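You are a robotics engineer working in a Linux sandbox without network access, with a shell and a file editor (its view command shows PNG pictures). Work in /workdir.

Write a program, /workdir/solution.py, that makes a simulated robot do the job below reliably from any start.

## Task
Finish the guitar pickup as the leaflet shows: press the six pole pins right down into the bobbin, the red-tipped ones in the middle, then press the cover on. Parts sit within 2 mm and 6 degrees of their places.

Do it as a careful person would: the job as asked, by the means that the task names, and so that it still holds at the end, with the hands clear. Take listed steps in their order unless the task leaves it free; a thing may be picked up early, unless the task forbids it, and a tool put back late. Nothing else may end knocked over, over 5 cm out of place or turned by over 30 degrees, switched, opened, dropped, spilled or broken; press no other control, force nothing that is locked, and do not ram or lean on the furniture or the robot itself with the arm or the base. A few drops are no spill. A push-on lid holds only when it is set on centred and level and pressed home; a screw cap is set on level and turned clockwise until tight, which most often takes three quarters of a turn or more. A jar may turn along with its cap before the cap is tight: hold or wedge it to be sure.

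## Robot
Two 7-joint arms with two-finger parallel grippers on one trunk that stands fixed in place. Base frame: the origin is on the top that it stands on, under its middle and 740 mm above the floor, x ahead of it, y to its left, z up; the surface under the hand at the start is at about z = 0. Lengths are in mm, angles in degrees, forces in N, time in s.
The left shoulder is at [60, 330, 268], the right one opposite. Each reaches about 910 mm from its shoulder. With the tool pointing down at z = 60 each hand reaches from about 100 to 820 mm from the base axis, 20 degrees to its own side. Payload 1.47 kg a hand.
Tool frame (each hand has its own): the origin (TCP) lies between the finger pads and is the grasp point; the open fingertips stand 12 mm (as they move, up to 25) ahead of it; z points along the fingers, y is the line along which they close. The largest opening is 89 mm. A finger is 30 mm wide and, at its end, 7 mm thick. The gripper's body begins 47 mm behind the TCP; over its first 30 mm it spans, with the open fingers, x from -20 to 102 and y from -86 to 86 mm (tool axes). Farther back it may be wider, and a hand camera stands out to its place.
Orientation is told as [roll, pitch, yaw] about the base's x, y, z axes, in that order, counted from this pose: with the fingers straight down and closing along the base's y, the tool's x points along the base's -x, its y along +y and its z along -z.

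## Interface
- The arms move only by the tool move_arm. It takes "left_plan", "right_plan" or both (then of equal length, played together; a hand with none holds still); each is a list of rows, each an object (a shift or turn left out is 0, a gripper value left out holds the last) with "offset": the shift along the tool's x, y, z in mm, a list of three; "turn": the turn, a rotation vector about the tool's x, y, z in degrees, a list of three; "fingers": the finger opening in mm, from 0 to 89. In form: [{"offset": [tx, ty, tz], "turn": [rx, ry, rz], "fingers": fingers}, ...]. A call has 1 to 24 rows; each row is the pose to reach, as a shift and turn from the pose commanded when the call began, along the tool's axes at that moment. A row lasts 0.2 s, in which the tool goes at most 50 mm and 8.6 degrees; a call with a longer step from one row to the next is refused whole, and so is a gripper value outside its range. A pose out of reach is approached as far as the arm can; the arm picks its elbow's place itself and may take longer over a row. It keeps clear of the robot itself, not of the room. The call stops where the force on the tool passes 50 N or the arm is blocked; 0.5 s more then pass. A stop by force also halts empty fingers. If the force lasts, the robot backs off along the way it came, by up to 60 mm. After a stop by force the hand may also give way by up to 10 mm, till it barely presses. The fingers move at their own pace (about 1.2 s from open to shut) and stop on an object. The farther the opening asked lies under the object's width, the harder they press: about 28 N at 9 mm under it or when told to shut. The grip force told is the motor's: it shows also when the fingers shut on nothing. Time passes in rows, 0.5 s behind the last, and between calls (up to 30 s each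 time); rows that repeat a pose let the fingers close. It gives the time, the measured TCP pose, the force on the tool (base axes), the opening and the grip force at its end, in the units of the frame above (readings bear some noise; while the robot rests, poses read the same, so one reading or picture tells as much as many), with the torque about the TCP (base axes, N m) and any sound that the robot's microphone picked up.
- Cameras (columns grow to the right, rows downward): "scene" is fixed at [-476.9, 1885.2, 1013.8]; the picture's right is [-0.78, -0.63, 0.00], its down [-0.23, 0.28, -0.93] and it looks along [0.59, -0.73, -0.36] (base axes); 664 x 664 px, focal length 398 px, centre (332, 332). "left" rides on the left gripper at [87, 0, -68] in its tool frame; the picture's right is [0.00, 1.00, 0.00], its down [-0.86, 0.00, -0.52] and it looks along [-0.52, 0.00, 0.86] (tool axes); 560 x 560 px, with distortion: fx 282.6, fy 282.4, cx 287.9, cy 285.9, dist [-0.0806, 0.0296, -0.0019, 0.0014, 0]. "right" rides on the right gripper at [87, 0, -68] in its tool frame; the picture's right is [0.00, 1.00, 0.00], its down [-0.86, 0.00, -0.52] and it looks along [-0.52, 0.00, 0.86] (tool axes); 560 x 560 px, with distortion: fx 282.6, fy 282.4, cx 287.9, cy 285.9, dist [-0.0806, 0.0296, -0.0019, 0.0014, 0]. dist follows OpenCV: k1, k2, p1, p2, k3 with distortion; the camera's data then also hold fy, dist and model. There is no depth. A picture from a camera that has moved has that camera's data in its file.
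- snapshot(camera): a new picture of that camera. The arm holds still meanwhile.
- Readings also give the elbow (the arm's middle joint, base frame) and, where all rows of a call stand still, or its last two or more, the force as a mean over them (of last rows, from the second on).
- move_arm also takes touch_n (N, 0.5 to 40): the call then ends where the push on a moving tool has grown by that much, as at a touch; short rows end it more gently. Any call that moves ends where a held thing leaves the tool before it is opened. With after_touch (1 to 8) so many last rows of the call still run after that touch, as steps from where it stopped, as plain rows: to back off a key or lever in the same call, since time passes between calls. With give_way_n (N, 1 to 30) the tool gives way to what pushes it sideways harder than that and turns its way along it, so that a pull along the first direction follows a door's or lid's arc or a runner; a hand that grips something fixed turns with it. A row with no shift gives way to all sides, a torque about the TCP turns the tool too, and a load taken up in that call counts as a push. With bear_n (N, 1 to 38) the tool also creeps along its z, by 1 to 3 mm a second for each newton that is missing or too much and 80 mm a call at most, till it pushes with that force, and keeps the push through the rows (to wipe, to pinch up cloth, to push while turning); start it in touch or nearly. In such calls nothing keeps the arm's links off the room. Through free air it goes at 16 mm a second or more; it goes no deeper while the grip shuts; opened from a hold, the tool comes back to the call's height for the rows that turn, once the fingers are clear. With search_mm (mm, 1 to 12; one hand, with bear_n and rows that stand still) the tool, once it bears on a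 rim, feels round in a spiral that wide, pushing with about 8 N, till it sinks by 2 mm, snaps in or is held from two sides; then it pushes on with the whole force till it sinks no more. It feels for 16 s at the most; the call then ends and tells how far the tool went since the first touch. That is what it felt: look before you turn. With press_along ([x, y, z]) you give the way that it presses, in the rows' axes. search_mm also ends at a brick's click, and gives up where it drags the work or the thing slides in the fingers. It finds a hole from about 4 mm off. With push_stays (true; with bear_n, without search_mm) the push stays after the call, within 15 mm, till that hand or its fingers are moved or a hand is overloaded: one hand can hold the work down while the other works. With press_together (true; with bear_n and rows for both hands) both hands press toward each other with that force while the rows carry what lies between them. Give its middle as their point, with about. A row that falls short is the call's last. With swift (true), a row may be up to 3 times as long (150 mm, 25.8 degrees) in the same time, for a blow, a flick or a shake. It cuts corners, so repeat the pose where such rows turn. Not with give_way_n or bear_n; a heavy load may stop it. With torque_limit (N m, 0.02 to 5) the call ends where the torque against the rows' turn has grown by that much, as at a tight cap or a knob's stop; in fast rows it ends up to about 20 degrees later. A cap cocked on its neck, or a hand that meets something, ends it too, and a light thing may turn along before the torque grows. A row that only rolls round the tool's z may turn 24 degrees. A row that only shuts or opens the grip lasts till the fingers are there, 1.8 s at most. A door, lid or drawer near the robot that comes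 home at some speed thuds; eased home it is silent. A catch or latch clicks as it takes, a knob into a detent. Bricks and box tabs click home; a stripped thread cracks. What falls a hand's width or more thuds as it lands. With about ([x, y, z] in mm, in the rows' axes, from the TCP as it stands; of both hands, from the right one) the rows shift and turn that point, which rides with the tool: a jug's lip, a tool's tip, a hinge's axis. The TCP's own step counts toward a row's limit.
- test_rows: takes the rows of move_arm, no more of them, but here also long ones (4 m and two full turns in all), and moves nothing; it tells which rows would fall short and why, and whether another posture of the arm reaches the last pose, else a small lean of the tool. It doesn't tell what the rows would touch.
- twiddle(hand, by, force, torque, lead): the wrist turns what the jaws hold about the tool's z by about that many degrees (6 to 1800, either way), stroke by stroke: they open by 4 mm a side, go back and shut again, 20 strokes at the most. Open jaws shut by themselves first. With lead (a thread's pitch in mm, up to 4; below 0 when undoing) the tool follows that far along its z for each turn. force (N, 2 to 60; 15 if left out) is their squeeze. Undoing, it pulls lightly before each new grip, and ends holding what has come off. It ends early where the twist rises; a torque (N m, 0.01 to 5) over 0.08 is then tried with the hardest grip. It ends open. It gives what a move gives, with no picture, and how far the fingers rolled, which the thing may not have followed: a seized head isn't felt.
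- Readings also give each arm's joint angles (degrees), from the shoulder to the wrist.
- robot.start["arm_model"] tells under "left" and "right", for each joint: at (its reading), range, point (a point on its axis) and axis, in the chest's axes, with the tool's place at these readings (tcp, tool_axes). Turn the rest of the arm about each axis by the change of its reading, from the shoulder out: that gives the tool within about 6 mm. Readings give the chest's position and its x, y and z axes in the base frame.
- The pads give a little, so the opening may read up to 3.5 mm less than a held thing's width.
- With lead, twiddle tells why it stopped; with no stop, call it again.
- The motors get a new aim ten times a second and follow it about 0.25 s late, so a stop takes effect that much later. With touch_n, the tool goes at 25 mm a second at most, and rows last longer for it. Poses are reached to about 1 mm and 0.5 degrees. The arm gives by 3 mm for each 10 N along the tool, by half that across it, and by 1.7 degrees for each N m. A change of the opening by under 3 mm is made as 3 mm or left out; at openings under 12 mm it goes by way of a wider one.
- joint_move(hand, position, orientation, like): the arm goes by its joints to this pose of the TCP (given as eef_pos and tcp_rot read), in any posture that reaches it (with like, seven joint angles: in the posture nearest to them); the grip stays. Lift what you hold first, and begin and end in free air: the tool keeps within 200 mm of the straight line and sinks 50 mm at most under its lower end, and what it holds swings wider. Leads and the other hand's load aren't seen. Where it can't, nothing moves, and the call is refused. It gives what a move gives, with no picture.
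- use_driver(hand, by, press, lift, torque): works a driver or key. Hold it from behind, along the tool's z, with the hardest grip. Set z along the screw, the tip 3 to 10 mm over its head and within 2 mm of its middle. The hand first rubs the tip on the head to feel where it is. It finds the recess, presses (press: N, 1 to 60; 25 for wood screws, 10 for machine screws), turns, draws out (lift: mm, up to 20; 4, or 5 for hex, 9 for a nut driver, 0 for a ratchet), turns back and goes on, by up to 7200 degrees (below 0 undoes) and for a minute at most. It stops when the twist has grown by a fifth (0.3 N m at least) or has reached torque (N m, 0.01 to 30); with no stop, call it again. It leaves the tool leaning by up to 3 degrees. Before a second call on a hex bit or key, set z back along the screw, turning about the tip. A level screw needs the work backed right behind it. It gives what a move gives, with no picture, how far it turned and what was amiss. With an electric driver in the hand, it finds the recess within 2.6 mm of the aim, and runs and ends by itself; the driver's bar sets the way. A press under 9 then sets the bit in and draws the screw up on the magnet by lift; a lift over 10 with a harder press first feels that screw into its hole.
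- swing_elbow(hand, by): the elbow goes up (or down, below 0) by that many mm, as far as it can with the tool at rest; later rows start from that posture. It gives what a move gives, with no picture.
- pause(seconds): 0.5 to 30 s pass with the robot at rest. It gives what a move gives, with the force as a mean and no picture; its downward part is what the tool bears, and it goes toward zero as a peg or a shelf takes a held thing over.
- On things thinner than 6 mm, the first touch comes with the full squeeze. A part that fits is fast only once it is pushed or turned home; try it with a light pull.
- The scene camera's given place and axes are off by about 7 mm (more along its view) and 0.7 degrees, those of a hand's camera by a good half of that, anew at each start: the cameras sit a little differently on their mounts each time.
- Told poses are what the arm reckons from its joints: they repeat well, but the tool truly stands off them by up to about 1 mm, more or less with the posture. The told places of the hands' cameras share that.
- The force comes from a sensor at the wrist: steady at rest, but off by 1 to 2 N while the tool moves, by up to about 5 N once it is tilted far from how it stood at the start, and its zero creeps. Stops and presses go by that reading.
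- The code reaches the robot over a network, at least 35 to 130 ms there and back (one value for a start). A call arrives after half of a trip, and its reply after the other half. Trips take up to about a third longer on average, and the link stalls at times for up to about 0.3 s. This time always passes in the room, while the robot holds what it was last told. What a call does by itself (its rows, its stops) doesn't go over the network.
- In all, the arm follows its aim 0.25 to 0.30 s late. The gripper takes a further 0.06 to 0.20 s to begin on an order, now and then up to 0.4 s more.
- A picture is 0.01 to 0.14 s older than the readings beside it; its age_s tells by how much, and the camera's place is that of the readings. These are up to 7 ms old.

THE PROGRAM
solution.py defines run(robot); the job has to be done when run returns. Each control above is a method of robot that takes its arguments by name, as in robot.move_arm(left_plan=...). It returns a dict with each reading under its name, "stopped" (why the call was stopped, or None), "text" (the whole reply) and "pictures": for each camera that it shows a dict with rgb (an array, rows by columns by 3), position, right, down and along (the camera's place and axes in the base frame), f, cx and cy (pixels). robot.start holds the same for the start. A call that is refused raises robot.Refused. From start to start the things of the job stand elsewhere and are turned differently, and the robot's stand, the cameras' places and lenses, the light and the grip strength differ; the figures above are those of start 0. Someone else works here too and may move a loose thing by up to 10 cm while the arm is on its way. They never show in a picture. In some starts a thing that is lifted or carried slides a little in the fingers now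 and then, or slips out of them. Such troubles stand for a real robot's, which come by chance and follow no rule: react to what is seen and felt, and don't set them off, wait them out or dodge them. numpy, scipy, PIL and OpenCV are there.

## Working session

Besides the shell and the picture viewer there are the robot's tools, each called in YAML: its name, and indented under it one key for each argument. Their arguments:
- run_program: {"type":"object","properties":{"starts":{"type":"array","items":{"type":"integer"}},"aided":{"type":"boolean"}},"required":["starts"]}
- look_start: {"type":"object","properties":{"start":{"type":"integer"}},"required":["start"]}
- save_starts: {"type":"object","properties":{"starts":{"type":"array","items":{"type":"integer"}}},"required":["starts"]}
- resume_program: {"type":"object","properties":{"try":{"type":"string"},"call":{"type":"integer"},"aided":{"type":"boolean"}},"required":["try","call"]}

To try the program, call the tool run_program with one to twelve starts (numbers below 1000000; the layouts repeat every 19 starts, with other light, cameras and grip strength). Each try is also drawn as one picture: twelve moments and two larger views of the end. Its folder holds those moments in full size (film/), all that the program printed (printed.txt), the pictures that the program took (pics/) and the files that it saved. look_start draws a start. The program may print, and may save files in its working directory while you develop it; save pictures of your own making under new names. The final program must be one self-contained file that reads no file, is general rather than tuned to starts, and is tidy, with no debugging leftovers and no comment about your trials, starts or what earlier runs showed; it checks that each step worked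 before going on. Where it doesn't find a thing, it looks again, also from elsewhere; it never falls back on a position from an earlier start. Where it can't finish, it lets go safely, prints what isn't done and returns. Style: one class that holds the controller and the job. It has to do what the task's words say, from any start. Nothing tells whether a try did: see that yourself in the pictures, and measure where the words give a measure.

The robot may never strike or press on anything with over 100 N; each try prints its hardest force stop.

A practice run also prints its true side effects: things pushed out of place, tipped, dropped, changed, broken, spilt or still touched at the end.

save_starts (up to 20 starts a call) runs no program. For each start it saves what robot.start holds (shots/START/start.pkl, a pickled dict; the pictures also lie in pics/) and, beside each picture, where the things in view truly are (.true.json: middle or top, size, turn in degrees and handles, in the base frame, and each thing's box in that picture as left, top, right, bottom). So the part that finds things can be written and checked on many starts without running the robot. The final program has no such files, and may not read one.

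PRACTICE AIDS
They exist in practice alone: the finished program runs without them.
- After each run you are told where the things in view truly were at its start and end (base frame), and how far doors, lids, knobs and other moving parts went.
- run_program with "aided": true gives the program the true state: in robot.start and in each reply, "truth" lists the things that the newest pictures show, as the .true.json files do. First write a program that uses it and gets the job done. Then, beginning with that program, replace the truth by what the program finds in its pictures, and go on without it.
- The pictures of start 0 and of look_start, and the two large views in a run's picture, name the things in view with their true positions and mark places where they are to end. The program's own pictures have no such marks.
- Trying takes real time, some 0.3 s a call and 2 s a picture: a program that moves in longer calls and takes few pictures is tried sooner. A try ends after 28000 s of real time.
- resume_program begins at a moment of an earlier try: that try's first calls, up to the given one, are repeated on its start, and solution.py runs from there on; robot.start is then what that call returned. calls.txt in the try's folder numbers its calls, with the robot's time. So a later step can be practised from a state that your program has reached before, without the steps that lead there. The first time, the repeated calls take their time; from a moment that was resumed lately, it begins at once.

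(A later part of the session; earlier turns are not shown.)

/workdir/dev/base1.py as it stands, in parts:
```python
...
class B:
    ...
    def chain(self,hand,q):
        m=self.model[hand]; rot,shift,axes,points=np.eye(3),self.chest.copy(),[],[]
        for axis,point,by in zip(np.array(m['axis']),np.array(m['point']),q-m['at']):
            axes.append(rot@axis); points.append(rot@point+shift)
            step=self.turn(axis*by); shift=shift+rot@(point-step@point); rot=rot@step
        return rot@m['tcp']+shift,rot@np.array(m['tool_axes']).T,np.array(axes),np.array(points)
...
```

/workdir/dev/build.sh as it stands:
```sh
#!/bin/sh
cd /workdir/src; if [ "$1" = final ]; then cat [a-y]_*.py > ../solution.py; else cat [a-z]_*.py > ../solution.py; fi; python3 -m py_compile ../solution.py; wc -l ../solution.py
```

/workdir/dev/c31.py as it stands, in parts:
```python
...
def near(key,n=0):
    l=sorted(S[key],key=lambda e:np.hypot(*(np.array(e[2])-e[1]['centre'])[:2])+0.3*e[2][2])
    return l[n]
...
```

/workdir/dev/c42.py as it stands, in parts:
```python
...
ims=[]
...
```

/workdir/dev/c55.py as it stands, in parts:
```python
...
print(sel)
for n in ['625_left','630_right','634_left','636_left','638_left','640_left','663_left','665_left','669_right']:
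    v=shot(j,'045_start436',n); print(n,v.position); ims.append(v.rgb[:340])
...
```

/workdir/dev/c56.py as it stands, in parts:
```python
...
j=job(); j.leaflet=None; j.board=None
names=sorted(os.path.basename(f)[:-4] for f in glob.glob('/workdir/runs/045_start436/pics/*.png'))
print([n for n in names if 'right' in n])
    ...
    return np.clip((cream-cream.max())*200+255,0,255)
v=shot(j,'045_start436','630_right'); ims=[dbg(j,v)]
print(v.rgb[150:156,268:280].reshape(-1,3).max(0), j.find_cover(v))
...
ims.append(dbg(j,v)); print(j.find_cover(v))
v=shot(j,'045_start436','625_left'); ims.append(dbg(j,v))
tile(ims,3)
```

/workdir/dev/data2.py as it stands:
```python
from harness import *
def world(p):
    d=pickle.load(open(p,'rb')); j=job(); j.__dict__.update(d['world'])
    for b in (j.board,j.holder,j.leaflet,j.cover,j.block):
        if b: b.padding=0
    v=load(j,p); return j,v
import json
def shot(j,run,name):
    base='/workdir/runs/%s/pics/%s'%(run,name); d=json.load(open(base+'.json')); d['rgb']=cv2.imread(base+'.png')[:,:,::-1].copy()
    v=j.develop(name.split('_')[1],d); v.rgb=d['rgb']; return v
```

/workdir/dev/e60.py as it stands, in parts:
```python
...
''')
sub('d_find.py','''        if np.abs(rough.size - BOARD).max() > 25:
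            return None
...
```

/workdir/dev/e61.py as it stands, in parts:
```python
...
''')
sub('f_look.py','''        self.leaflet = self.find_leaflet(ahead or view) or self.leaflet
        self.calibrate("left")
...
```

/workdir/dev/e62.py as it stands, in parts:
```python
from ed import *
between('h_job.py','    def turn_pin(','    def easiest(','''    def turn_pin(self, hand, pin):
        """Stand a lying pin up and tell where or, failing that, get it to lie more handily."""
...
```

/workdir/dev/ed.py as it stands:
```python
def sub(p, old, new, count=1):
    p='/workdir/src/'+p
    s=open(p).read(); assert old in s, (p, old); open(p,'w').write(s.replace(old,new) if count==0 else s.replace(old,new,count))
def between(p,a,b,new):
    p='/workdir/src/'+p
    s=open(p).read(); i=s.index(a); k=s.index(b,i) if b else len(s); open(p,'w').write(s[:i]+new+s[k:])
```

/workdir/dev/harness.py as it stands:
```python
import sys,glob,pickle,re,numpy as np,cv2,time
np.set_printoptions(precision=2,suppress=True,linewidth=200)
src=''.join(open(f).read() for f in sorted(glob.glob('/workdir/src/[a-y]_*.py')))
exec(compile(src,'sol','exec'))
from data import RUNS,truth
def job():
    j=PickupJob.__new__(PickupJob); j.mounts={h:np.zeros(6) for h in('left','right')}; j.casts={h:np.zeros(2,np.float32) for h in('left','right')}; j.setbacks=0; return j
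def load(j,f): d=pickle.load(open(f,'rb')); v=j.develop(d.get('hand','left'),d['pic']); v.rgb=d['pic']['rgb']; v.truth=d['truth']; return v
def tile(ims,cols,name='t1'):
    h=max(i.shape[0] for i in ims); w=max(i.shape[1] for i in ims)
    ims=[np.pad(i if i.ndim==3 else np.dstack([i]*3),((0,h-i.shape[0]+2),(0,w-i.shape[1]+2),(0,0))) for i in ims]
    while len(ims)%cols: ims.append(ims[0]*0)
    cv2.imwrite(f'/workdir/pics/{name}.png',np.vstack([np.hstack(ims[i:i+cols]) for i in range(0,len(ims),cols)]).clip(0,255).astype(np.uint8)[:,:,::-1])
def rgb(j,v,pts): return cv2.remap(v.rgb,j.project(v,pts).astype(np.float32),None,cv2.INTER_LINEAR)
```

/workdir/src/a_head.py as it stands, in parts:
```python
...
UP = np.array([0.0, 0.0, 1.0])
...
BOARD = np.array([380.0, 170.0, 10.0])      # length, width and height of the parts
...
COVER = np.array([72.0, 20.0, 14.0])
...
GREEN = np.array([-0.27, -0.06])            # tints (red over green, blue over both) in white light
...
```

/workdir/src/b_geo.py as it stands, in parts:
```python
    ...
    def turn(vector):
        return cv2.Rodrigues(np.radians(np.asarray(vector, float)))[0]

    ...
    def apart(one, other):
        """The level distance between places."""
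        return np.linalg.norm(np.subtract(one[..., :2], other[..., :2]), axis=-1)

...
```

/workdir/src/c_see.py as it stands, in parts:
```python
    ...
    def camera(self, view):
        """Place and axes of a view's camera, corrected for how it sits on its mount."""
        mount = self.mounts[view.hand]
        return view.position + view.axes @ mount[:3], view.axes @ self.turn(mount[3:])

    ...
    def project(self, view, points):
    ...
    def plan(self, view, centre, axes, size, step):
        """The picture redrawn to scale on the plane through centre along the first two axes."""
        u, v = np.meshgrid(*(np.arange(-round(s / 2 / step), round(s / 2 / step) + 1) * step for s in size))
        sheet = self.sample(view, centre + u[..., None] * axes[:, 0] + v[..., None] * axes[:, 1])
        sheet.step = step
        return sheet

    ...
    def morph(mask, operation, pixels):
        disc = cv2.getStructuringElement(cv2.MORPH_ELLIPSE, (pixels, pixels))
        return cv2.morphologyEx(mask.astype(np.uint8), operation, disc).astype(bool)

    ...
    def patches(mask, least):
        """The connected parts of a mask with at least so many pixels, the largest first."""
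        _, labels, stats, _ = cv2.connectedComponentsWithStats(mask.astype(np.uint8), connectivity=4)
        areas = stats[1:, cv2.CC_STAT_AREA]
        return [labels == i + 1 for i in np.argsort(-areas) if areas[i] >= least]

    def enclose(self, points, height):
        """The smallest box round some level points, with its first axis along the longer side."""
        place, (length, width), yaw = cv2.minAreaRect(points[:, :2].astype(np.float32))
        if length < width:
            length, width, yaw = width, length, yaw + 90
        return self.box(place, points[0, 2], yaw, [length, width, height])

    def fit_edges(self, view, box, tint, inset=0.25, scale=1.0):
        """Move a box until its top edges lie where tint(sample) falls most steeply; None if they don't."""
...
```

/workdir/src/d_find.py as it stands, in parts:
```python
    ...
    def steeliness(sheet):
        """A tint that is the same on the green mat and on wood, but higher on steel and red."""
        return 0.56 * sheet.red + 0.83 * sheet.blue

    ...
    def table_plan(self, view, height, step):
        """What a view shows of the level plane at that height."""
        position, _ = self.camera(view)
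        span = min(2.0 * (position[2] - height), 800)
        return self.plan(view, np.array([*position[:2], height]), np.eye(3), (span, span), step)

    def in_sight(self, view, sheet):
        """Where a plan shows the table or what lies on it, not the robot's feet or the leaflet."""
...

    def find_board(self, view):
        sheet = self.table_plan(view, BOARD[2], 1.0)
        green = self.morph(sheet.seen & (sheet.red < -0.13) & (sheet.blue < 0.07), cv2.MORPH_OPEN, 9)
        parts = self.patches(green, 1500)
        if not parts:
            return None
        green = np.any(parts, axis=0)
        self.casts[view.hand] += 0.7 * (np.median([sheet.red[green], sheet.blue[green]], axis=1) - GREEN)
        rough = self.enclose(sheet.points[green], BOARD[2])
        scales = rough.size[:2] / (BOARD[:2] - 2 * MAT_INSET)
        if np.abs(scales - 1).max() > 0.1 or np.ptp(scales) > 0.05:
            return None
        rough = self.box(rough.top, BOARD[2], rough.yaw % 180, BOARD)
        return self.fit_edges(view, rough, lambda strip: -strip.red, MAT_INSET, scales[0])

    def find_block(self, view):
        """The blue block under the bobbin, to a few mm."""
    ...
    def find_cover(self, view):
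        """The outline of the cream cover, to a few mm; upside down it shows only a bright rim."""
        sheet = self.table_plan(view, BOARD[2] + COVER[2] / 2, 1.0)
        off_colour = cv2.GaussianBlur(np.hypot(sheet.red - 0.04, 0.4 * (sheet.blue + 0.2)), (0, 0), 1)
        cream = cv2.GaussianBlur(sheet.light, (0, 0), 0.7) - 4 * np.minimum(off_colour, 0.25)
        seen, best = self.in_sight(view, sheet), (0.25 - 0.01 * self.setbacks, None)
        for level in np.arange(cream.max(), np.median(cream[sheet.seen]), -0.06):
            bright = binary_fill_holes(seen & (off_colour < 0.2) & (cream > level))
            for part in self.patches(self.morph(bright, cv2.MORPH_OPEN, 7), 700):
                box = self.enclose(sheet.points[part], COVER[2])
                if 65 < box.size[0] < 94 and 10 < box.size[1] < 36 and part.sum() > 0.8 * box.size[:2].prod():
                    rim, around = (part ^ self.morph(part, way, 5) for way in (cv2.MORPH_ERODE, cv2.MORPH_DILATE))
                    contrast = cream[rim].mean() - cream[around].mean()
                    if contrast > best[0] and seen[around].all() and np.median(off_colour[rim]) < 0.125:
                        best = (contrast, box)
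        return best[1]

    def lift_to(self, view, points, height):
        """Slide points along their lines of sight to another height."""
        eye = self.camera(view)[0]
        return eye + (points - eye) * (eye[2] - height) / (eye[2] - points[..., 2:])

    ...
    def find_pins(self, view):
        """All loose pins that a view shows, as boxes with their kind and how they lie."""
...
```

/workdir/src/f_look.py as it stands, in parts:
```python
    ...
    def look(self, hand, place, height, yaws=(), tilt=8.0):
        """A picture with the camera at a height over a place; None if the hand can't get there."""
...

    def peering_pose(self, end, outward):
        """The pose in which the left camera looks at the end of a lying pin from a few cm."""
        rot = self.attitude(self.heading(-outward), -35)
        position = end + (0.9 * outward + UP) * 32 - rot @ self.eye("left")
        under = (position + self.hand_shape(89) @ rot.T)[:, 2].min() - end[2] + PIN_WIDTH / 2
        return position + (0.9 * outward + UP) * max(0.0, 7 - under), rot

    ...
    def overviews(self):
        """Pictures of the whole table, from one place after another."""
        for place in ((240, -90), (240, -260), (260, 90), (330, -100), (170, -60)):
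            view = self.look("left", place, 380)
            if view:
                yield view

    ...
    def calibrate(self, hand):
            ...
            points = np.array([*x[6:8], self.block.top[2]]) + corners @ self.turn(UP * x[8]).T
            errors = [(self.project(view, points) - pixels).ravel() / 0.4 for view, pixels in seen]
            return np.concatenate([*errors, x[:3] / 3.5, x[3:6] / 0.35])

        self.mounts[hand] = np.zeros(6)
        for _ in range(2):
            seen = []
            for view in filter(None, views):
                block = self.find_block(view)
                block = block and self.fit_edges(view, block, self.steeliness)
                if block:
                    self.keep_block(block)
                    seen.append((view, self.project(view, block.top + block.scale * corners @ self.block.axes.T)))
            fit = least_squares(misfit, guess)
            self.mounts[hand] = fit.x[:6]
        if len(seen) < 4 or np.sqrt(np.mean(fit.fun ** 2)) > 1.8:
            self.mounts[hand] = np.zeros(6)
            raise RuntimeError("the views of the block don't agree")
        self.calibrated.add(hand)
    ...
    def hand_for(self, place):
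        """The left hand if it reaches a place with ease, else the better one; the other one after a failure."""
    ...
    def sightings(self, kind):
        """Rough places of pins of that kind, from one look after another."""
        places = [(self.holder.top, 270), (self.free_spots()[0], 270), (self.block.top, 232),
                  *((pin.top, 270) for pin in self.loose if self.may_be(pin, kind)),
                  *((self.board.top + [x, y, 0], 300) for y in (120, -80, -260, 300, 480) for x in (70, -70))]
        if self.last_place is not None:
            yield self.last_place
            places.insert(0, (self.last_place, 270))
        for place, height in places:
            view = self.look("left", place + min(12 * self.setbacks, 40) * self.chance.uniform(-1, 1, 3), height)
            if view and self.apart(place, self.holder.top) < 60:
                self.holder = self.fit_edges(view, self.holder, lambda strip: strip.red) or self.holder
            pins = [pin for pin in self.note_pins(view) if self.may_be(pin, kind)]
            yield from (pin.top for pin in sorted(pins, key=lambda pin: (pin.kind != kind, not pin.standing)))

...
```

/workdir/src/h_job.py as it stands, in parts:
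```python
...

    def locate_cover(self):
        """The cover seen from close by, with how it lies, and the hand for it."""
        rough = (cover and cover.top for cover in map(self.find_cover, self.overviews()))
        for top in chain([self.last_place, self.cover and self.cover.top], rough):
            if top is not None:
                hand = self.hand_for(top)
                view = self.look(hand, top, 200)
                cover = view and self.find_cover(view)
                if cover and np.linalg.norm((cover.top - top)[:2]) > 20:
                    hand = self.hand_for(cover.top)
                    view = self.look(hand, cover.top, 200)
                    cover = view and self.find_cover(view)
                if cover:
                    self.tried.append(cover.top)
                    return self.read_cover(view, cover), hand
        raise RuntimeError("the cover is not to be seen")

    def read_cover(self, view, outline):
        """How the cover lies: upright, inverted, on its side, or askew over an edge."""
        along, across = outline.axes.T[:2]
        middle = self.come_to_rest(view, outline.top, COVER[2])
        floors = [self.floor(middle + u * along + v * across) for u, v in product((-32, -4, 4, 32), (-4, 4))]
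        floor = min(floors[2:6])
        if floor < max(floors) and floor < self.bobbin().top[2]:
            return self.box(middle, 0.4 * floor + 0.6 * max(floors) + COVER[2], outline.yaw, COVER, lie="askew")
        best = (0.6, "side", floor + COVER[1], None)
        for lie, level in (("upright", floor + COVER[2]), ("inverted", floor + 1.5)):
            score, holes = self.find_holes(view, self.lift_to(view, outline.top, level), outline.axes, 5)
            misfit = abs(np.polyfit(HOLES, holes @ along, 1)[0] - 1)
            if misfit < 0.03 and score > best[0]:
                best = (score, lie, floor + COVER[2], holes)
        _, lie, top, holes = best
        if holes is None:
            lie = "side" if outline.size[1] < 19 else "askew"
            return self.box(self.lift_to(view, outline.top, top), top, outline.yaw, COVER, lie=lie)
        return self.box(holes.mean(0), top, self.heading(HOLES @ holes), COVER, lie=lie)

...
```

View /workdir/pics/t1.png

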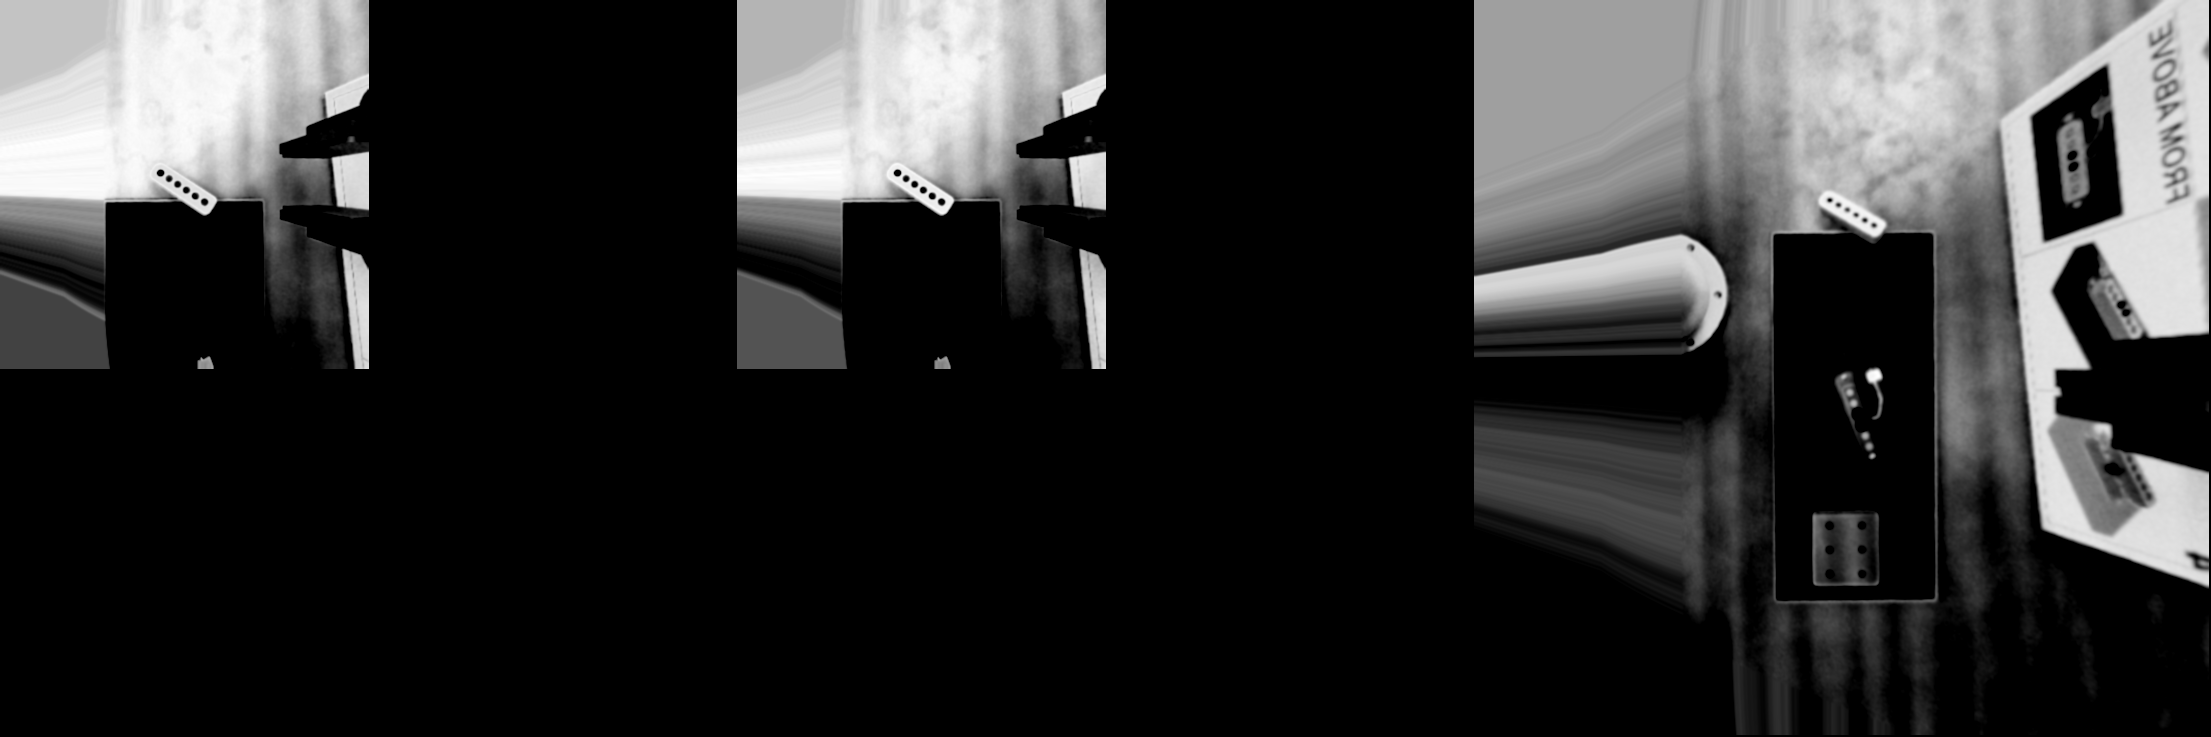

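```bash
cd /workdir/dev; export OMP_NUM_THREADS=1 OPENBLAS_NUM_THREADS=1; cat > c57.py <<'E'
from data2 import *
from multiprocessing import Pool
cv2.setNumThreads(1)
def one(p):
    try: j,v=world(p)
    except Exception: return None
    if not v.truth or not j.block or not j.leaflet: return None
    t=[t for t in v.truth if 'cover' in t['name']]
    eye=j.camera(v)[0]
    if not t: return (p,'none',v.hand) if abs(eye[2]-200)<12 or eye[2]>360 else None
    t=t[0]; c=np.array(t['centre'])
    if c[2]>38 or (j.held and j.held.name=='cover'): return None
    px=j.project(v,c+np.array([[40,0,0],[-40,0,0],[0,40,0],[0,-40,0]]))
    if px.min()<3 or px[:,0].max()>556 or px[:,1].max()>305: return None
    d=j.apart(eye,c)
    s=j.plan(v,c+UP*7,j.turn(UP*t['yaw']),(60,16),1.0); m=s.light>np.percentile(s.light,60)
    kind='close' if d<45 and eye[2]<240 else 'over' if eye[2]>360 else 'other'
    return p,kind,v.hand,c,t['tilt'],np.median(s.light[m]),np.median(s.red[m]),np.median(s.blue[m])
R=[r for r in Pool(2).map(one,sorted(glob.glob('/workdir/runs/0[234]*/p*.pkl')),20) if r]
pickle.dump(R,open('covers.pkl','wb'))
import collections; print(collections.Counter((r[1],r[2]) for r in R))
A=np.array([r[5:8] for r in R if r[1]!='none' and r[4]<15 and r[2]=='left'])
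for lo in np.arange(4.6,5.6,0.08):
    m=(A[:,0]>=lo)&(A[:,0]<lo+.08)
    if m.sum(): print(round(lo,2),m.sum(),np.percentile(A[m,1],[5,50,95]),np.percentile(A[m,2],[5,50,95]))
A=np.array([r[5:8] for r in R if r[1]!='none' and r[4]<15 and r[2]=='right'])
for lo in np.arange(4.6,5.6,0.08):
    m=(A[:,0]>=lo)&(A[:,0]<lo+.08)
    if m.sum(): print('R',round(lo,2),m.sum(),np.percentile(A[m,1],[5,50,95]),np.percentile(A[m,2],[5,50,95]))
E
time python c57.py
```

```text
Counter({('other', 'left'): 769, ('over', 'left'): 395, ('close', 'left'): 115, ('other', 'right'): 80, ('close', 'right'): 25, ('none', 'left'): 6})
4.84 1 [0.08 0.08 0.08] [-0.26 -0.26 -0.26]
4.92 6 [0.07 0.08 0.08] [-0.27 -0.26 -0.26]
5.0 10 [0.07 0.08 0.08] [-0.28 -0.26 -0.24]
5.08 67 [0.06 0.07 0.08] [-0.28 -0.25 -0.2 ]
5.16 134 [0.05 0.06 0.08] [-0.26 -0.22 -0.18]
5.24 227 [0.03 0.06 0.08] [-0.25 -0.2  -0.15]
5.32 319 [0.03 0.05 0.07] [-0.25 -0.19 -0.12]
5.4 138 [0.02 0.05 0.06] [-0.23 -0.18 -0.11]
5.48 41 [-0.02  0.01  0.04] [-0.16 -0.14 -0.08]
R 4.76 1 [0.11 0.11 0.11] [-0.32 -0.32 -0.32]
R 5.0 1 [0.09 0.09 0.09] [-0.23 -0.23 -0.23]
R 5.08 3 [0.06 0.07 0.12] [-0.3  -0.21 -0.18]
R 5.16 10 [0.04 0.06 0.1 ] [-0.25 -0.19 -0.16]
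R 5.24 21 [0.02 0.06 0.09] [-0.24 -0.18 -0.13]
R 5.32 15 [0.01 0.05 0.1 ] [-0.23 -0.18 -0.11]
R 5.4 15 [0.01 0.04 0.08] [-0.2  -0.14 -0.1 ]
R 5.48 2 [0.02 0.03 0.03] [-0.16 -0.14 -0.12]
real	1m13.544s
user	0m56.949s
sys	1m1.199s
```

```bash
cd /workdir/dev; export OMP_NUM_THREADS=1 OPENBLAS_NUM_THREADS=1; cat > c58.py <<'E'
from data2 import *
from multiprocessing import Pool
import collections
cv2.setNumThreads(1)
def fc(self, view, var):
    sheet = self.table_plan(view, BOARD[2] + COVER[2] / 2, 1.0)
    if var==0: off=np.hypot(sheet.red - 0.04, 0.4 * (sheet.blue + 0.2))
    if var==1:
        k=np.clip((5.6-sheet.light)/0.3,0,1); off=np.hypot(sheet.red - 0.04*k, 0.4 * (sheet.blue + 0.2*k))
    if var==2:
        k=np.clip((5.6-sheet.light)/0.45,0,1); off=np.hypot(sheet.red - 0.05*k, 0.4 * (sheet.blue + 0.22*k))
    if var==3:
        k=np.clip((5.6-sheet.light)/0.6,0,1); off=np.hypot(sheet.red - 0.06*k, 0.4 * (sheet.blue + 0.24*k))
    off_colour = cv2.GaussianBlur(off, (0, 0), 1)
    cream = cv2.GaussianBlur(sheet.light, (0, 0), 0.7) - 4 * np.minimum(off_colour, 0.25)
    seen, best = self.in_sight(view, sheet), (0.1, None)
    for level in np.arange(cream.max(), np.median(cream[sheet.seen]), -0.06):
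        bright = binary_fill_holes(seen & (off_colour < 0.2) & (cream > level))
        for part in self.patches(self.morph(bright, cv2.MORPH_OPEN, 7), 700):
            box = self.enclose(sheet.points[part], COVER[2])
            if 65 < box.size[0] < 94 and 10 < box.size[1] < 36 and part.sum() > 0.8 * box.size[:2].prod():
                rim, around = (part ^ self.morph(part, way, 5) for way in (cv2.MORPH_ERODE, cv2.MORPH_DILATE))
                contrast = cream[rim].mean() - cream[around].mean()
                if contrast > best[0] and seen[around].all() and np.median(off_colour[rim]) < 0.125:
                    best = (contrast, box)
    return best
R=pickle.load(open('covers.pkl','rb'))
R=[r for r in R if r[1]=='close']+[r for r in R if r[1]=='over'][::3]+[r for r in R if r[1]=='none']
def one(r):
    j,v=world(r[0]); out=[]
    for var in range(4):
        c,b=fc(j,v,var); e=-1 if b is None else 99 if r[1]=='none' else j.apart(j.lift_to(v,b.top,r[3][2]+4),r[3])
        out.append((c,e,*(b.size[:2] if b else (0,0))))
    return out
j=job(); j.leaflet=None
for n in ('630_right','669_right','625_left'):
    v=shot(j,'045_start436',n); print(n,[(round(c,2),b and b.size[:2]) for c,b in (fc(j,v,k) for k in range(4))])
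O=np.array(Pool(2).map(one,R,10)); pickle.dump((R,O),open('c58.pkl','wb'))
for kind in ('close','over','none'):
    m=np.array([r[1]==kind for r in R])
    for var in range(4):
        o=O[m,var]; ok=(o[:,1]>=0)&(o[:,1]<10)
        print(kind,var,m.sum(),'found',(ok&(o[:,0]>.25)).sum(),'weak',(ok&(o[:,0]<=.25)).sum(),'false',((o[:,1]>=10)&(o[:,0]>.25)).sum(),'weakfalse',((o[:,1]>=10)&(o[:,0]<=.25)).sum(),'con',np.percentile(o[ok,0],[2,5,10,25,50]) if ok.any() else '', 'err',np.percentile(o[ok,1],[50,95]) if ok.any() else '','w',np.percentile(o[ok,3],[5,50,95]) if ok.any() else '')
for r,o in zip(R,O):
    ok=(o[:,1]>=0)&(o[:,1]<10)&(o[:,0]>.25)
    if r[1]=='close' and not ok.all(): print(r[0][14:],r[2],r[3],r[4],o[:,0],o[:,1])
E
time python c58.py
```

```text
630_right [(0.1, None), (np.float32(0.35), array([71.83, 19.97])), (np.float32(0.37), array([72.71, 21.03])), (np.float32(0.39), array([72.11, 20.52]))]
669_right [(0.1, None), (np.float32(0.3), array([71.58, 19.4 ])), (np.float32(0.33), array([72.4, 20.5])), (np.float32(0.37), array([72.44, 21.06]))]
625_left [(np.float32(0.26), array([71.76, 21.98])), (np.float32(0.28), array([71.24, 20.53])), (np.float32(0.25), array([71.21, 20.36])), (np.float32(0.24), array([70.69, 19.51]))]
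close 0 140 found 139 weak 0 false 0 weakfalse 0 con [0.35 0.36 0.49 0.55 0.98] err [1.31 2.1 ] w [18.87 20.69 21.39]
close 1 140 found 139 weak 0 false 0 weakfalse 0 con [0.43 0.45 0.5  0.55 0.98] err [1.32 2.01] w [18.87 20.7  21.51]
close 2 140 found 139 weak 0 false 0 weakfalse 0 con [0.44 0.45 0.49 0.53 0.95] err [1.33 2.22] w [19.07 20.72 21.46]
close 3 140 found 139 weak 0 false 0 weakfalse 0 con [0.45 0.46 0.47 0.51 0.92] err [1.3  2.14] w [19.05 20.74 21.39]
over 0 132 found 129 weak 0 false 0 weakfalse 0 con [0.29 0.33 0.35 0.43 0.6 ] err [2.35 4.75] w [14.81 20.67 23.48]
over 1 132 found 128 weak 1 false 1 weakfalse 0 con [0.29 0.32 0.36 0.42 0.58] err [2.42 4.83] w [15.   20.85 23.48]
over 2 132 found 125 weak 3 false 0 weakfalse 0 con [0.24 0.27 0.3  0.41 0.55] err [2.35 4.78] w [15.   20.89 24.09]
over 3 132 found 119 weak 9 false 0 weakfalse 0 con [0.22 0.24 0.27 0.38 0.49] err [2.41 4.63] w [15.   20.86 23.75]
none 0 6 found 0 weak 0 false 0 weakfalse 0 con  err  w 
none 1 6 found 0 weak 0 false 0 weakfalse 0 con  err  w 
none 2 6 found 0 weak 0 false 0 weakfalse 0 con  err  w 
none 3 6 found 0 weak 0 false 0 weakfalse 0 con  err  w 
029_start127/p228.pkl right [ 368. -236.    7.] 180 [0.1 0.1 0.1 0.1] [-1. -1. -1. -1.]
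real	6m40.670s
user	11m22.684s
sys	1m11.256s
```

```bash
cd /workdir/dev; export OMP_NUM_THREADS=1 OPENBLAS_NUM_THREADS=1; cat > c59.py <<'E'
from data2 import *
R,O=pickle.load(open('c58.pkl','rb')); ims=[]
for r,o in zip(R,O):
    ok=(o[:,1]>=0)&(o[:,1]<10)&(o[:,0]>.25)
    if r[1]!='none' and not ok[:2].all():
        print(r[0][14:],r[1],r[2],r[3],r[4],o[:2,0],o[:2,1],o[1,2:]); j,v=world(r[0]); im=np.ascontiguousarray(v.rgb[:330]); cv2.circle(im,tuple(int(x) for x in j.project(v,r[3])),50,(255,0,255)); ims.append(im)
tile(ims,3)
E
python c59.py
```

```text
029_start127/p228.pkl close right [ 368. -236.    7.] 180 [0.1 0.1] [-1. -1.] [0. 0.]
024_start75/p046.pkl over left [ 250. -407.   14.] 16 [0.26 0.25] [5.71 5.71] [68.53 17.89]
029_start127/p186.pkl over left [ 368. -236.    7.] 180 [0.1 0.1] [-1. -1.] [0. 0.]
029_start127/p191.pkl over left [ 368. -236.    7.] 180 [0.38 0.31] [ 2.37 10.47] [88.7  21.73]
029_start127/p199.pkl over left [ 368. -236.    7.] 180 [0.1 0.1] [-1. -1.] [0. 0.]
029_start127/p211.pkl over left [ 368. -236.    7.] 180 [0.1  0.44] [-1.    2.56] [73.32 22.78]
```

View /workdir/pics/t1.png

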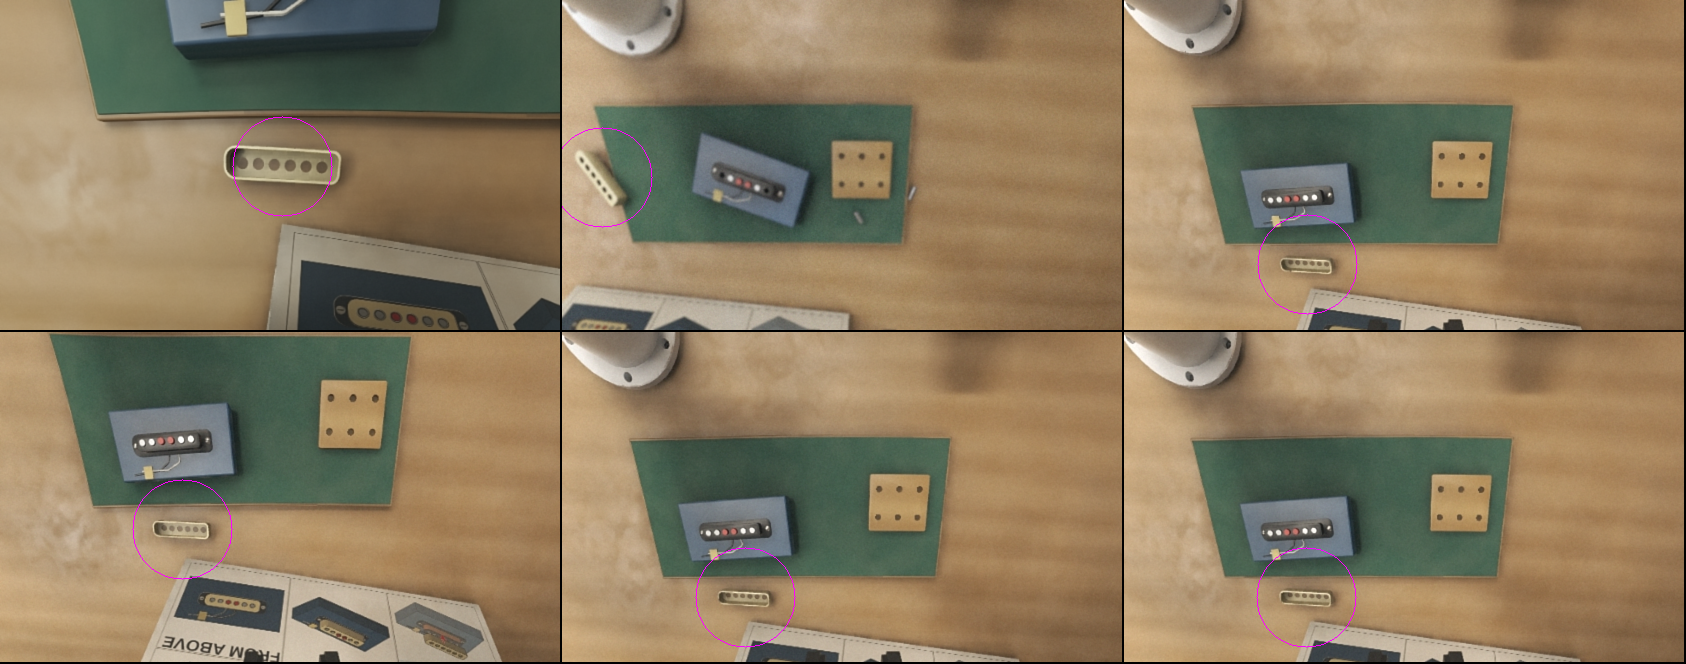

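```bash
cd /workdir/dev; export OMP_NUM_THREADS=1 OPENBLAS_NUM_THREADS=1; cat > e63.py <<'E'
from ed import *
sub('d_find.py','''        off_colour = cv2.GaussianBlur(np.hypot(sheet.red - 0.04, 0.4 * (sheet.blue + 0.2)), (0, 0), 1)
''','''        tinted = np.clip((5.6 - sheet.light) / 0.3, 0, 1)       # in highlights, cream fades to white
        off_colour = np.hypot(sheet.red - 0.04 * tinted, 0.4 * (sheet.blue + 0.2 * tinted))
        off_colour = cv2.GaussianBlur(off_colour, (0, 0), 1)
''')
sub('d_find.py','np.median(cream[sheet.seen]), -0.06)','np.median(cream[sheet.seen]), -0.04)')
sub('d_find.py','''    def find_board(self, view):
        sheet = self.table_plan(view, BOARD[2], 1.0)
        green = self.morph(sheet.seen & (sheet.red < -0.13) & (sheet.blue < 0.07), cv2.MORPH_OPEN, 9)
        parts = self.patches(green, 1500)
        if not parts:
            return None
        green = np.any(parts, axis=0)
        self.casts[view.hand] += 0.7 * (np.median([sheet.red[green], sheet.blue[green]], axis=1) - GREEN)
        rough = self.enclose(sheet.points[green], BOARD[2])
''','''    def find_mat(self, view):
        """The box round what a view shows of the green mat, which also tells the camera's colour cast."""
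        sheet = self.table_plan(view, BOARD[2], 1.0)
        green = self.morph(sheet.seen & (sheet.red < -0.13) & (sheet.blue < 0.07), cv2.MORPH_OPEN, 9)
        parts = self.patches(green, 1500)
        if not parts:
            return None
        green = np.any(parts, axis=0)
        self.casts[view.hand] += 0.7 * (np.median([sheet.red[green], sheet.blue[green]], axis=1) - GREEN)
        return self.enclose(sheet.points[green], BOARD[2])

    def find_board(self, view):
        rough = self.find_mat(view)
        if not rough:
            return None
''')
E
python e63.py
cat > c60.py <<'E'
from data2 import *
from multiprocessing import Pool
cv2.setNumThreads(1)
def score(j,v):
    eye=j.camera(v)[0]; T=[t for t in v.truth if 'pin' in t['name'] and t['centre'][2]<30 and j.apart(eye,np.array(t['centre']))<60]
    P=[p for p in j.find_pins(v) if j.apart(eye,p.top)<50]; hit=0
    ok=lambda p,t: j.apart(p.top,np.array(t['centre']))<3 and p.kind[0]==t['name'][0] and p.standing==(t['tilt']<30 or t['tilt']>150)
    T5=[t for t in T if j.apart(eye,np.array(t['centre']))<45]
    return len(T5),sum(any(ok(p,t) for p in P) for t in T5),sum(not any(ok(p,t) for t in T) for p in P)
def one(r):
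    W=[]
    for p in sorted(glob.glob(r+'/p*.pkl')):
        try: d=pickle.load(open(p,'rb'))
        except Exception: continue
        if d.get('hand')=='right' and 'world' in d and d['truth']: W.append(p)
    if len(W)<6: return None
    j,v=world(W[0]); seq=[]
    for p in W[:6]:
        k,v=world(p); j.find_mat(v); seq.append(j.casts['right'].copy())
    res=np.zeros((2,3),int)
    for p in W[6:]:
        k,v=world(p)
        if not k.holder or abs(k.camera(v)[0][2]-200)<3: continue
        k.setbacks=0
        a=score(k,v); k.casts['right']=j.casts['right']; b=score(k,v); res+=[a,b]
    return r[14:],np.round(np.array(seq)[[1,3,5]].ravel(),2),res.ravel()
X=[x for x in Pool(2).map(one,sorted(glob.glob('/workdir/runs/0[234]*_*'))) if x]
for x in X: print(*x)
print(sum(x[2] for x in X))
E
time python c60.py
```

```text
024_start57 [ 0.   -0.01 -0.   -0.    0.   -0.  ] [0 0 0 0 0 0]
024_start59 [-0.01 -0.03 -0.   -0.03 -0.   -0.03] [0 0 0 0 0 0]
026_start80 [-0.02  0.03 -0.03  0.04 -0.02  0.03] [2 2 0 2 2 0]
026_start94 [-0.02  0.04 -0.02  0.05 -0.02  0.05] [0 0 0 0 0 0]
027_start100 [0.01 0.04 0.01 0.06 0.01 0.05] [2 2 0 2 2 0]
027_start105 [ 0.02 -0.02  0.02 -0.02  0.02 -0.02] [0 0 0 0 0 0]
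027_start109 [-0.   -0.03 -0.   -0.04 -0.   -0.03] [2 2 0 2 2 0]
027_start110 [ 0.03 -0.05  0.03 -0.04  0.04 -0.05] [0 0 0 0 0 0]
027_start112 [-0.    0.01 -0.01  0.02 -0.01  0.02] [3 3 0 3 3 0]
027_start99 [ 0.01 -0.04  0.01 -0.04  0.01 -0.04] [7 7 0 7 7 0]
028_start105 [ 0.02 -0.02  0.02 -0.02  0.02 -0.02] [0 0 0 0 0 0]
028_start114 [-0.01  0.   -0.01  0.   -0.01  0.  ] [0 0 0 0 0 0]
028_start116 [ 0.01 -0.05  0.01 -0.04  0.01 -0.05] [2 2 0 2 2 0]
028_start99 [ 0.01 -0.04  0.01 -0.04  0.01 -0.04] [7 7 0 7 7 0]
029_start105 [ 0.02 -0.02  0.03 -0.02  0.02 -0.02] [0 0 0 0 0 0]
029_start123 [-0.02  0.04 -0.03  0.06 -0.03  0.06] [1 1 0 1 1 0]
029_start126 [-0.01  0.04 -0.01  0.05 -0.01  0.06] [0 0 0 0 0 0]
029_start127 [-0.02  0.02 -0.02  0.02 -0.02  0.03] [0 0 0 0 0 0]
035_start123 [-0.02  0.04 -0.02  0.06 -0.03  0.06] [1 1 0 1 1 0]
036_start128 [ 0.05 -0.04  0.05 -0.04  0.05 -0.04] [2 2 0 2 2 0]
036_start130 [ 0.07 -0.07  0.07 -0.07  0.08 -0.06] [1 1 0 1 1 0]
036_start131 [-0.06  0.1  -0.07  0.11 -0.07  0.11] [5 5 0 5 5 0]
036_start132 [ 0.04 -0.05  0.06 -0.05  0.06 -0.06] [1 1 0 1 1 0]
036_start133 [-0.06  0.06 -0.06  0.06 -0.06  0.06] [1 1 0 1 1 0]
036_start135 [ 0.05 -0.04  0.06 -0.04  0.06 -0.04] [2 2 0 2 2 0]
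036_start136 [ 0.03 -0.03  0.03 -0.03  0.03 -0.03] [2 2 0 2 2 0]
036_start137 [ 0.02 -0.    0.02 -0.    0.02 -0.  ] [5 5 0 5 5 0]
036_start138 [ 0.06 -0.04  0.06 -0.05  0.06 -0.04] [2 2 0 2 2 0]
038_start302 [-0.01 -0.   -0.01 -0.   -0.01 -0.  ] [3 3 0 3 3 0]
038_start303 [-0.04  0.07 -0.04  0.08 -0.04  0.07] [1 1 0 1 1 0]
038_start313 [ 0.   -0.01 -0.   -0.01  0.   -0.  ] [1 1 0 1 1 0]
041_start321 [ 0.   -0.01  0.   -0.01  0.01 -0.01] [3 3 0 3 3 0]
041_start322 [ 0.02 -0.02  0.02 -0.01  0.03 -0.02] [2 2 0 2 2 0]
041_start326 [0.01 0.   0.01 0.   0.02 0.  ] [1 1 0 1 1 0]
041_start331 [-0.02  0.03 -0.02  0.03 -0.02  0.03] [0 0 0 0 0 0]
041_start332 [ 0.02 -0.02  0.02 -0.01  0.02 -0.  ] [1 1 0 1 1 0]
041_start336 [ 0.05 -0.07  0.06 -0.08  0.06 -0.07] [0 0 0 0 0 0]
041_start337 [ 0.03 -0.03  0.03 -0.02  0.03 -0.02] [2 2 0 2 2 0]
042_start322 [ 0.02 -0.02  0.03 -0.01  0.03 -0.02] [0 0 0 0 0 0]
042_start327 [-0.04  0.03 -0.04  0.04 -0.04  0.04] [6 6 0 6 6 0]
042_start340 [ 0.02 -0.03  0.02 -0.03  0.02 -0.03] [3 3 0 3 3 0]
042_start341 [-0.02  0.02 -0.02  0.04 -0.02  0.03] [0 0 0 0 0 0]
043_start321 [ 0.   -0.01  0.   -0.01  0.01 -0.01] [3 2 1 3 2 1]
043_start346 [ 0.04 -0.01  0.05 -0.01  0.05 -0.01] [3 3 0 3 3 0]
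043_start359 [ 0.01 -0.    0.01 -0.    0.01 -0.  ] [3 3 0 3 3 0]
043_start365 [-0.01  0.02 -0.01  0.03 -0.01  0.03] [4 4 0 4 4 0]
[84 83  1 84 83  1]
real	2m1.811s
user	1m28.646s
sys	1m56.579s
```

```bash
cd /workdir/dev; export OMP_NUM_THREADS=1 OPENBLAS_NUM_THREADS=1; cat > e64.py <<'E'
from ed import *
sub('f_look.py','''                block = self.find_block(view)
                block = block and self.fit_edges(view, block, self.steeliness)
''','''                block = self.find_mat(view) and self.find_block(view)
                block = block and self.fit_edges(view, block, self.steeliness)
''')
sub('f_look.py','''    def peering_pose(''','''    def near(self, place):
        """A place to look from: the more has gone wrong, the farther it may be from the last one."""
        return place + min(12 * self.setbacks, 40) * self.chance.uniform(-1, 1, 3)

    def peering_pose(''')
sub('f_look.py','''place + min(12 * self.setbacks, 40) * self.chance.uniform(-1, 1, 3), height)''','''self.near(place), height)''')
sub('f_look.py','''            view = self.look("left", place, 380)
''','''            view = self.look("left", self.near(np.array([*place, 0])), 380)
''')
between('h_job.py','    def locate_cover(','    def read_cover(','''    def locate_cover(self):
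        """The cover seen from close by, with how it lies, and the hand for it."""
        rough = (cover and cover.top for cover in map(self.find_cover, self.overviews()))
        for top in chain([self.last_place, self.cover and self.cover.top], rough):
            while top is not None:
                hand = self.hand_for(top)
                view = self.look(hand, self.near(top), 200)
                cover = view and self.find_cover(view)
                if cover and self.apart(cover.top, top) < 20:
                    self.tried.append(cover.top)
                    return self.read_cover(view, cover), hand
                top = cover and cover.top
        raise RuntimeError("the cover is not to be seen")

''')
E
cat > c61.py <<'E'
from data2 import *
for r in sorted(glob.glob('/workdir/runs/04[123]_*')):
    ps=sorted(glob.glob(r+'/p*.pkl')); j,v=world(ps[0])
    for _ in range(4): j.find_mat(v)
    a=j.casts['left'].copy()
    for p in ps[2:8]: j.find_mat(world(p)[1])
    print(r[14:],a.round(2),(j.casts['left']-a).round(3).tolist())
E
python c61.py
```

```text
041_start320 [ 0.03 -0.03] [0.0020000000949949026, 0.0020000000949949026]
041_start321 [-0.    0.01] [0.0010000000474974513, 0.0020000000949949026]
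041_start322 [-0.04  0.05] [0.0020000000949949026, 0.00800000037997961]
041_start326 [ 0.02 -0.  ] [0.0010000000474974513, 0.006000000052154064]
041_start327 [ 0.06 -0.08] [0.0010000000474974513, 0.003000000026077032]
041_start331 [0.01 0.  ] [0.0010000000474974513, -0.0010000000474974513]
041_start332 [ 0.04 -0.03] [0.0010000000474974513, -0.0010000000474974513]
041_start333 [ 0.05 -0.09] [0.004000000189989805, -0.0010000000474974513]
041_start334 [ 0.01 -0.02] [0.0020000000949949026, -0.0]
041_start335 [ 0.02 -0.04] [0.003000000026077032, 0.0010000000474974513]
041_start336 [-0.01  0.  ] [0.009999999776482582, 0.0010000000474974513]
041_start337 [0.01 0.  ] [0.0020000000949949026, -0.0010000000474974513]
042_start322 [-0.04  0.05] [0.0020000000949949026, 0.008999999612569809]
042_start327 [ 0.06 -0.08] [0.003000000026077032, 0.004000000189989805]
042_start340 [ 0.04 -0.04] [-0.0, -0.0]
042_start341 [-0.05  0.04] [0.004999999888241291, 0.004999999888241291]
043_start321 [-0.    0.01] [0.0010000000474974513, 0.0020000000949949026]
043_start346 [ 0.04 -0.01] [0.00800000037997961, 0.0010000000474974513]
043_start359 [ 0.05 -0.06] [0.004000000189989805, -0.0010000000474974513]
043_start365 [ 0.01 -0.03] [0.007000000216066837, 0.004999999888241291]
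```

```bash
cd /workdir/dev; export OMP_NUM_THREADS=1 OPENBLAS_NUM_THREADS=1; python - <<'E'
import re
s=open('e64.py').read()
i=s.index("between('h_job.py'")
s=s[:i]+'''between('h_job.py','    def locate_cover(','    def read_cover(',\'\'\'    def locate_cover(self):
        """The cover seen from close by, with how it lies, and the hand for it."""
        rough = (cover and cover.top for cover in map(self.find_cover, self.overviews()))
        for top in chain([self.last_place, self.cover and self.cover.top], rough):
            found = top is not None and self.inspect_cover(top)
            if found:
                return found
        raise RuntimeError("the cover is not to be seen")

    def inspect_cover(self, top):
        """Look for the cover from over a place, then from beside it; what locate_cover gives, or None."""
        aim = top
        for _ in range(3):
            hand = self.hand_for(top)
            view = self.look(hand, aim, 200)
            cover = view and self.find_cover(view)
            if not cover:
                aim = self.near(top)
            elif self.apart(cover.top, top) > 20:
                aim = top = cover.top
            else:
                self.tried.append(cover.top)
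                return self.read_cover(view, cover), hand
        return None

\'\'\')
sub('f_look.py',\'\'\'        views = [self.look(hand, self.block.top, height,\'\'\',\'\'\'        views = [self.look(hand, self.near(self.block.top), height,\'\'\')
'''
open('e64.py','w').write(s)
E
python e64.py; cd ..; sh dev/build.sh; python -c "import solution"
cat runs/0[34]*/printed.txt runs/02[4-9]*/printed.txt | grep "Looking again" | sort | uniq -c | sort -rn
cd dev; cat > c62.py <<'E'
from data2 import *
from multiprocessing import Pool
cv2.setNumThreads(1)
def one(p):
    try: j,v=world(p)
    except Exception: return None
    if not v.truth or not j.holder or j.held: return None
    eye=j.camera(v)[0]
    T=[t for t in v.truth if 'pin' in t['name'] and t['centre'][2]<38 and j.apart(eye,np.array(t['centre']))<14 and abs(eye[2]-t['centre'][2]-176)<14]
    if not T: return None
    t=T[0]; P=j.find_pins(v); c=np.array(t['centre'])
    q=min(P,key=lambda q:j.apart(q.top,c),default=None)
    s=j.plan(v,c,np.eye(3),(40,40),1.0)
    ok=q is not None and j.apart(q.top,c)<3.5 and q.kind[0]==t['name'][0] and q.standing==(t['tilt']<30 or t['tilt']>150)
    return p,ok,v.hand,c,t['name'],t['tilt'],q and (q.top,q.kind,q.standing),float(np.median(s.light)),float(np.median(j.steeliness(s)))
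R=[r for r in Pool(2).map(one,sorted(glob.glob('/workdir/runs/03[5-9]*/p*.pkl')+glob.glob('/workdir/runs/04*/p*.pkl')),20) if r]
pickle.dump(R,open('c62.pkl','wb')); print(len(R),sum(r[1] for r in R))
for r in R:
    if not r[1]: print(r[0][14:],*r[2:])
print('palest backgrounds'); 
for r in sorted([r for r in R if r[3][2]<11],key=lambda r:-r[8])[:8]: print(r[0][14:],r[1],r[3],r[7],r[8])
E
time python c62.py
```

```text
1523 ../solution.py
     64 Looking again: the plain pin left the fingers.
     36 Looking again: there is no room to take the cover.
     36 Looking again: no plain pin is to be had.
     32 Looking again: no red pin is to be had.
     27 Looking again: dropped on purpose.
     21 Looking again: the cover is not to be seen.
     19 Looking again: there is no room to take the plain pin.
     15 Looking again: the red pin left the fingers.
     14 Looking again: the fingers didn't get the plain pin.
     14 Looking again: the arm finds no way to where it is needed.
     12 Looking again: the board and the bobbin are not to be seen.
     11 Looking again: there is no room to take the red pin.
     11 Looking again: the fingers met something beside the plain pin.
     10 Looking again: the plain pin doesn't come to stand.
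      9 Looking again: the fingers didn't get the red pin.
      9 Looking again: the fingers didn't get the cover.
      7 Looking again: the fingers met something beside the red pin.
      4 Looking again: something is in the way of the hand.
      3 Looking again: the plain pin doesn't snap home.
      2 Looking again: the plain pin isn't in its hole.
      2 Looking again: the plain pin doesn't go right down.
      2 Looking again: the cover left the fingers.
      2 Looking again: it found no way there; nothing moved.
      1 Looking again: the views of the block don't agree.
      1 Looking again: the red pin doesn't snap home.
      1 Looking again: the fingers met something beside the cover.
      1 Looking again: the cover doesn't go right down.
      1 Looking again: the cover doesn't find its seat.
      1 Looking again: the arm was stopped on its way.
594 592
042_start327/p055.pkl left [371.  71.   3.] plain pole pin 90 (array([371.89,  72.  ,  17.  ]), 'plain', True) 4.632678508758545 -0.17251548171043396
042_start340/p055.pkl left [336. 327.   3.] plain pole pin 90 (array([339.59, 327.41,   6.  ]), 'plain', False) 5.033151626586914 -0.22131675481796265
palest backgrounds
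036_start131/p044.pkl True [234. 182.   3.] 4.5786871910095215 -0.15236616134643555
036_start131/p030.pkl True [287. 255.   3.] 4.530856132507324 -0.16057252883911133
042_start327/p055.pkl False [371.  71.   3.] 4.632678508758545 -0.17251548171043396
036_start137/p048.pkl True [376.  55.   3.] 4.929614543914795 -0.17388063669204712
042_start327/p069.pkl True [371.  71.   3.] 4.682888507843018 -0.1788652241230011
038_start303/p061.pkl True [272. -11.   3.] 4.668771266937256 -0.18082889914512634
035_start126/p052.pkl True [ 149. -125.    3.] 5.216732025146484 -0.1861967146396637
042_start327/p040.pkl True [303. 191.   3.] 4.681914329528809 -0.1979384571313858
real	3m36.032s
user	4m24.649s
sys	2m19.352s
```

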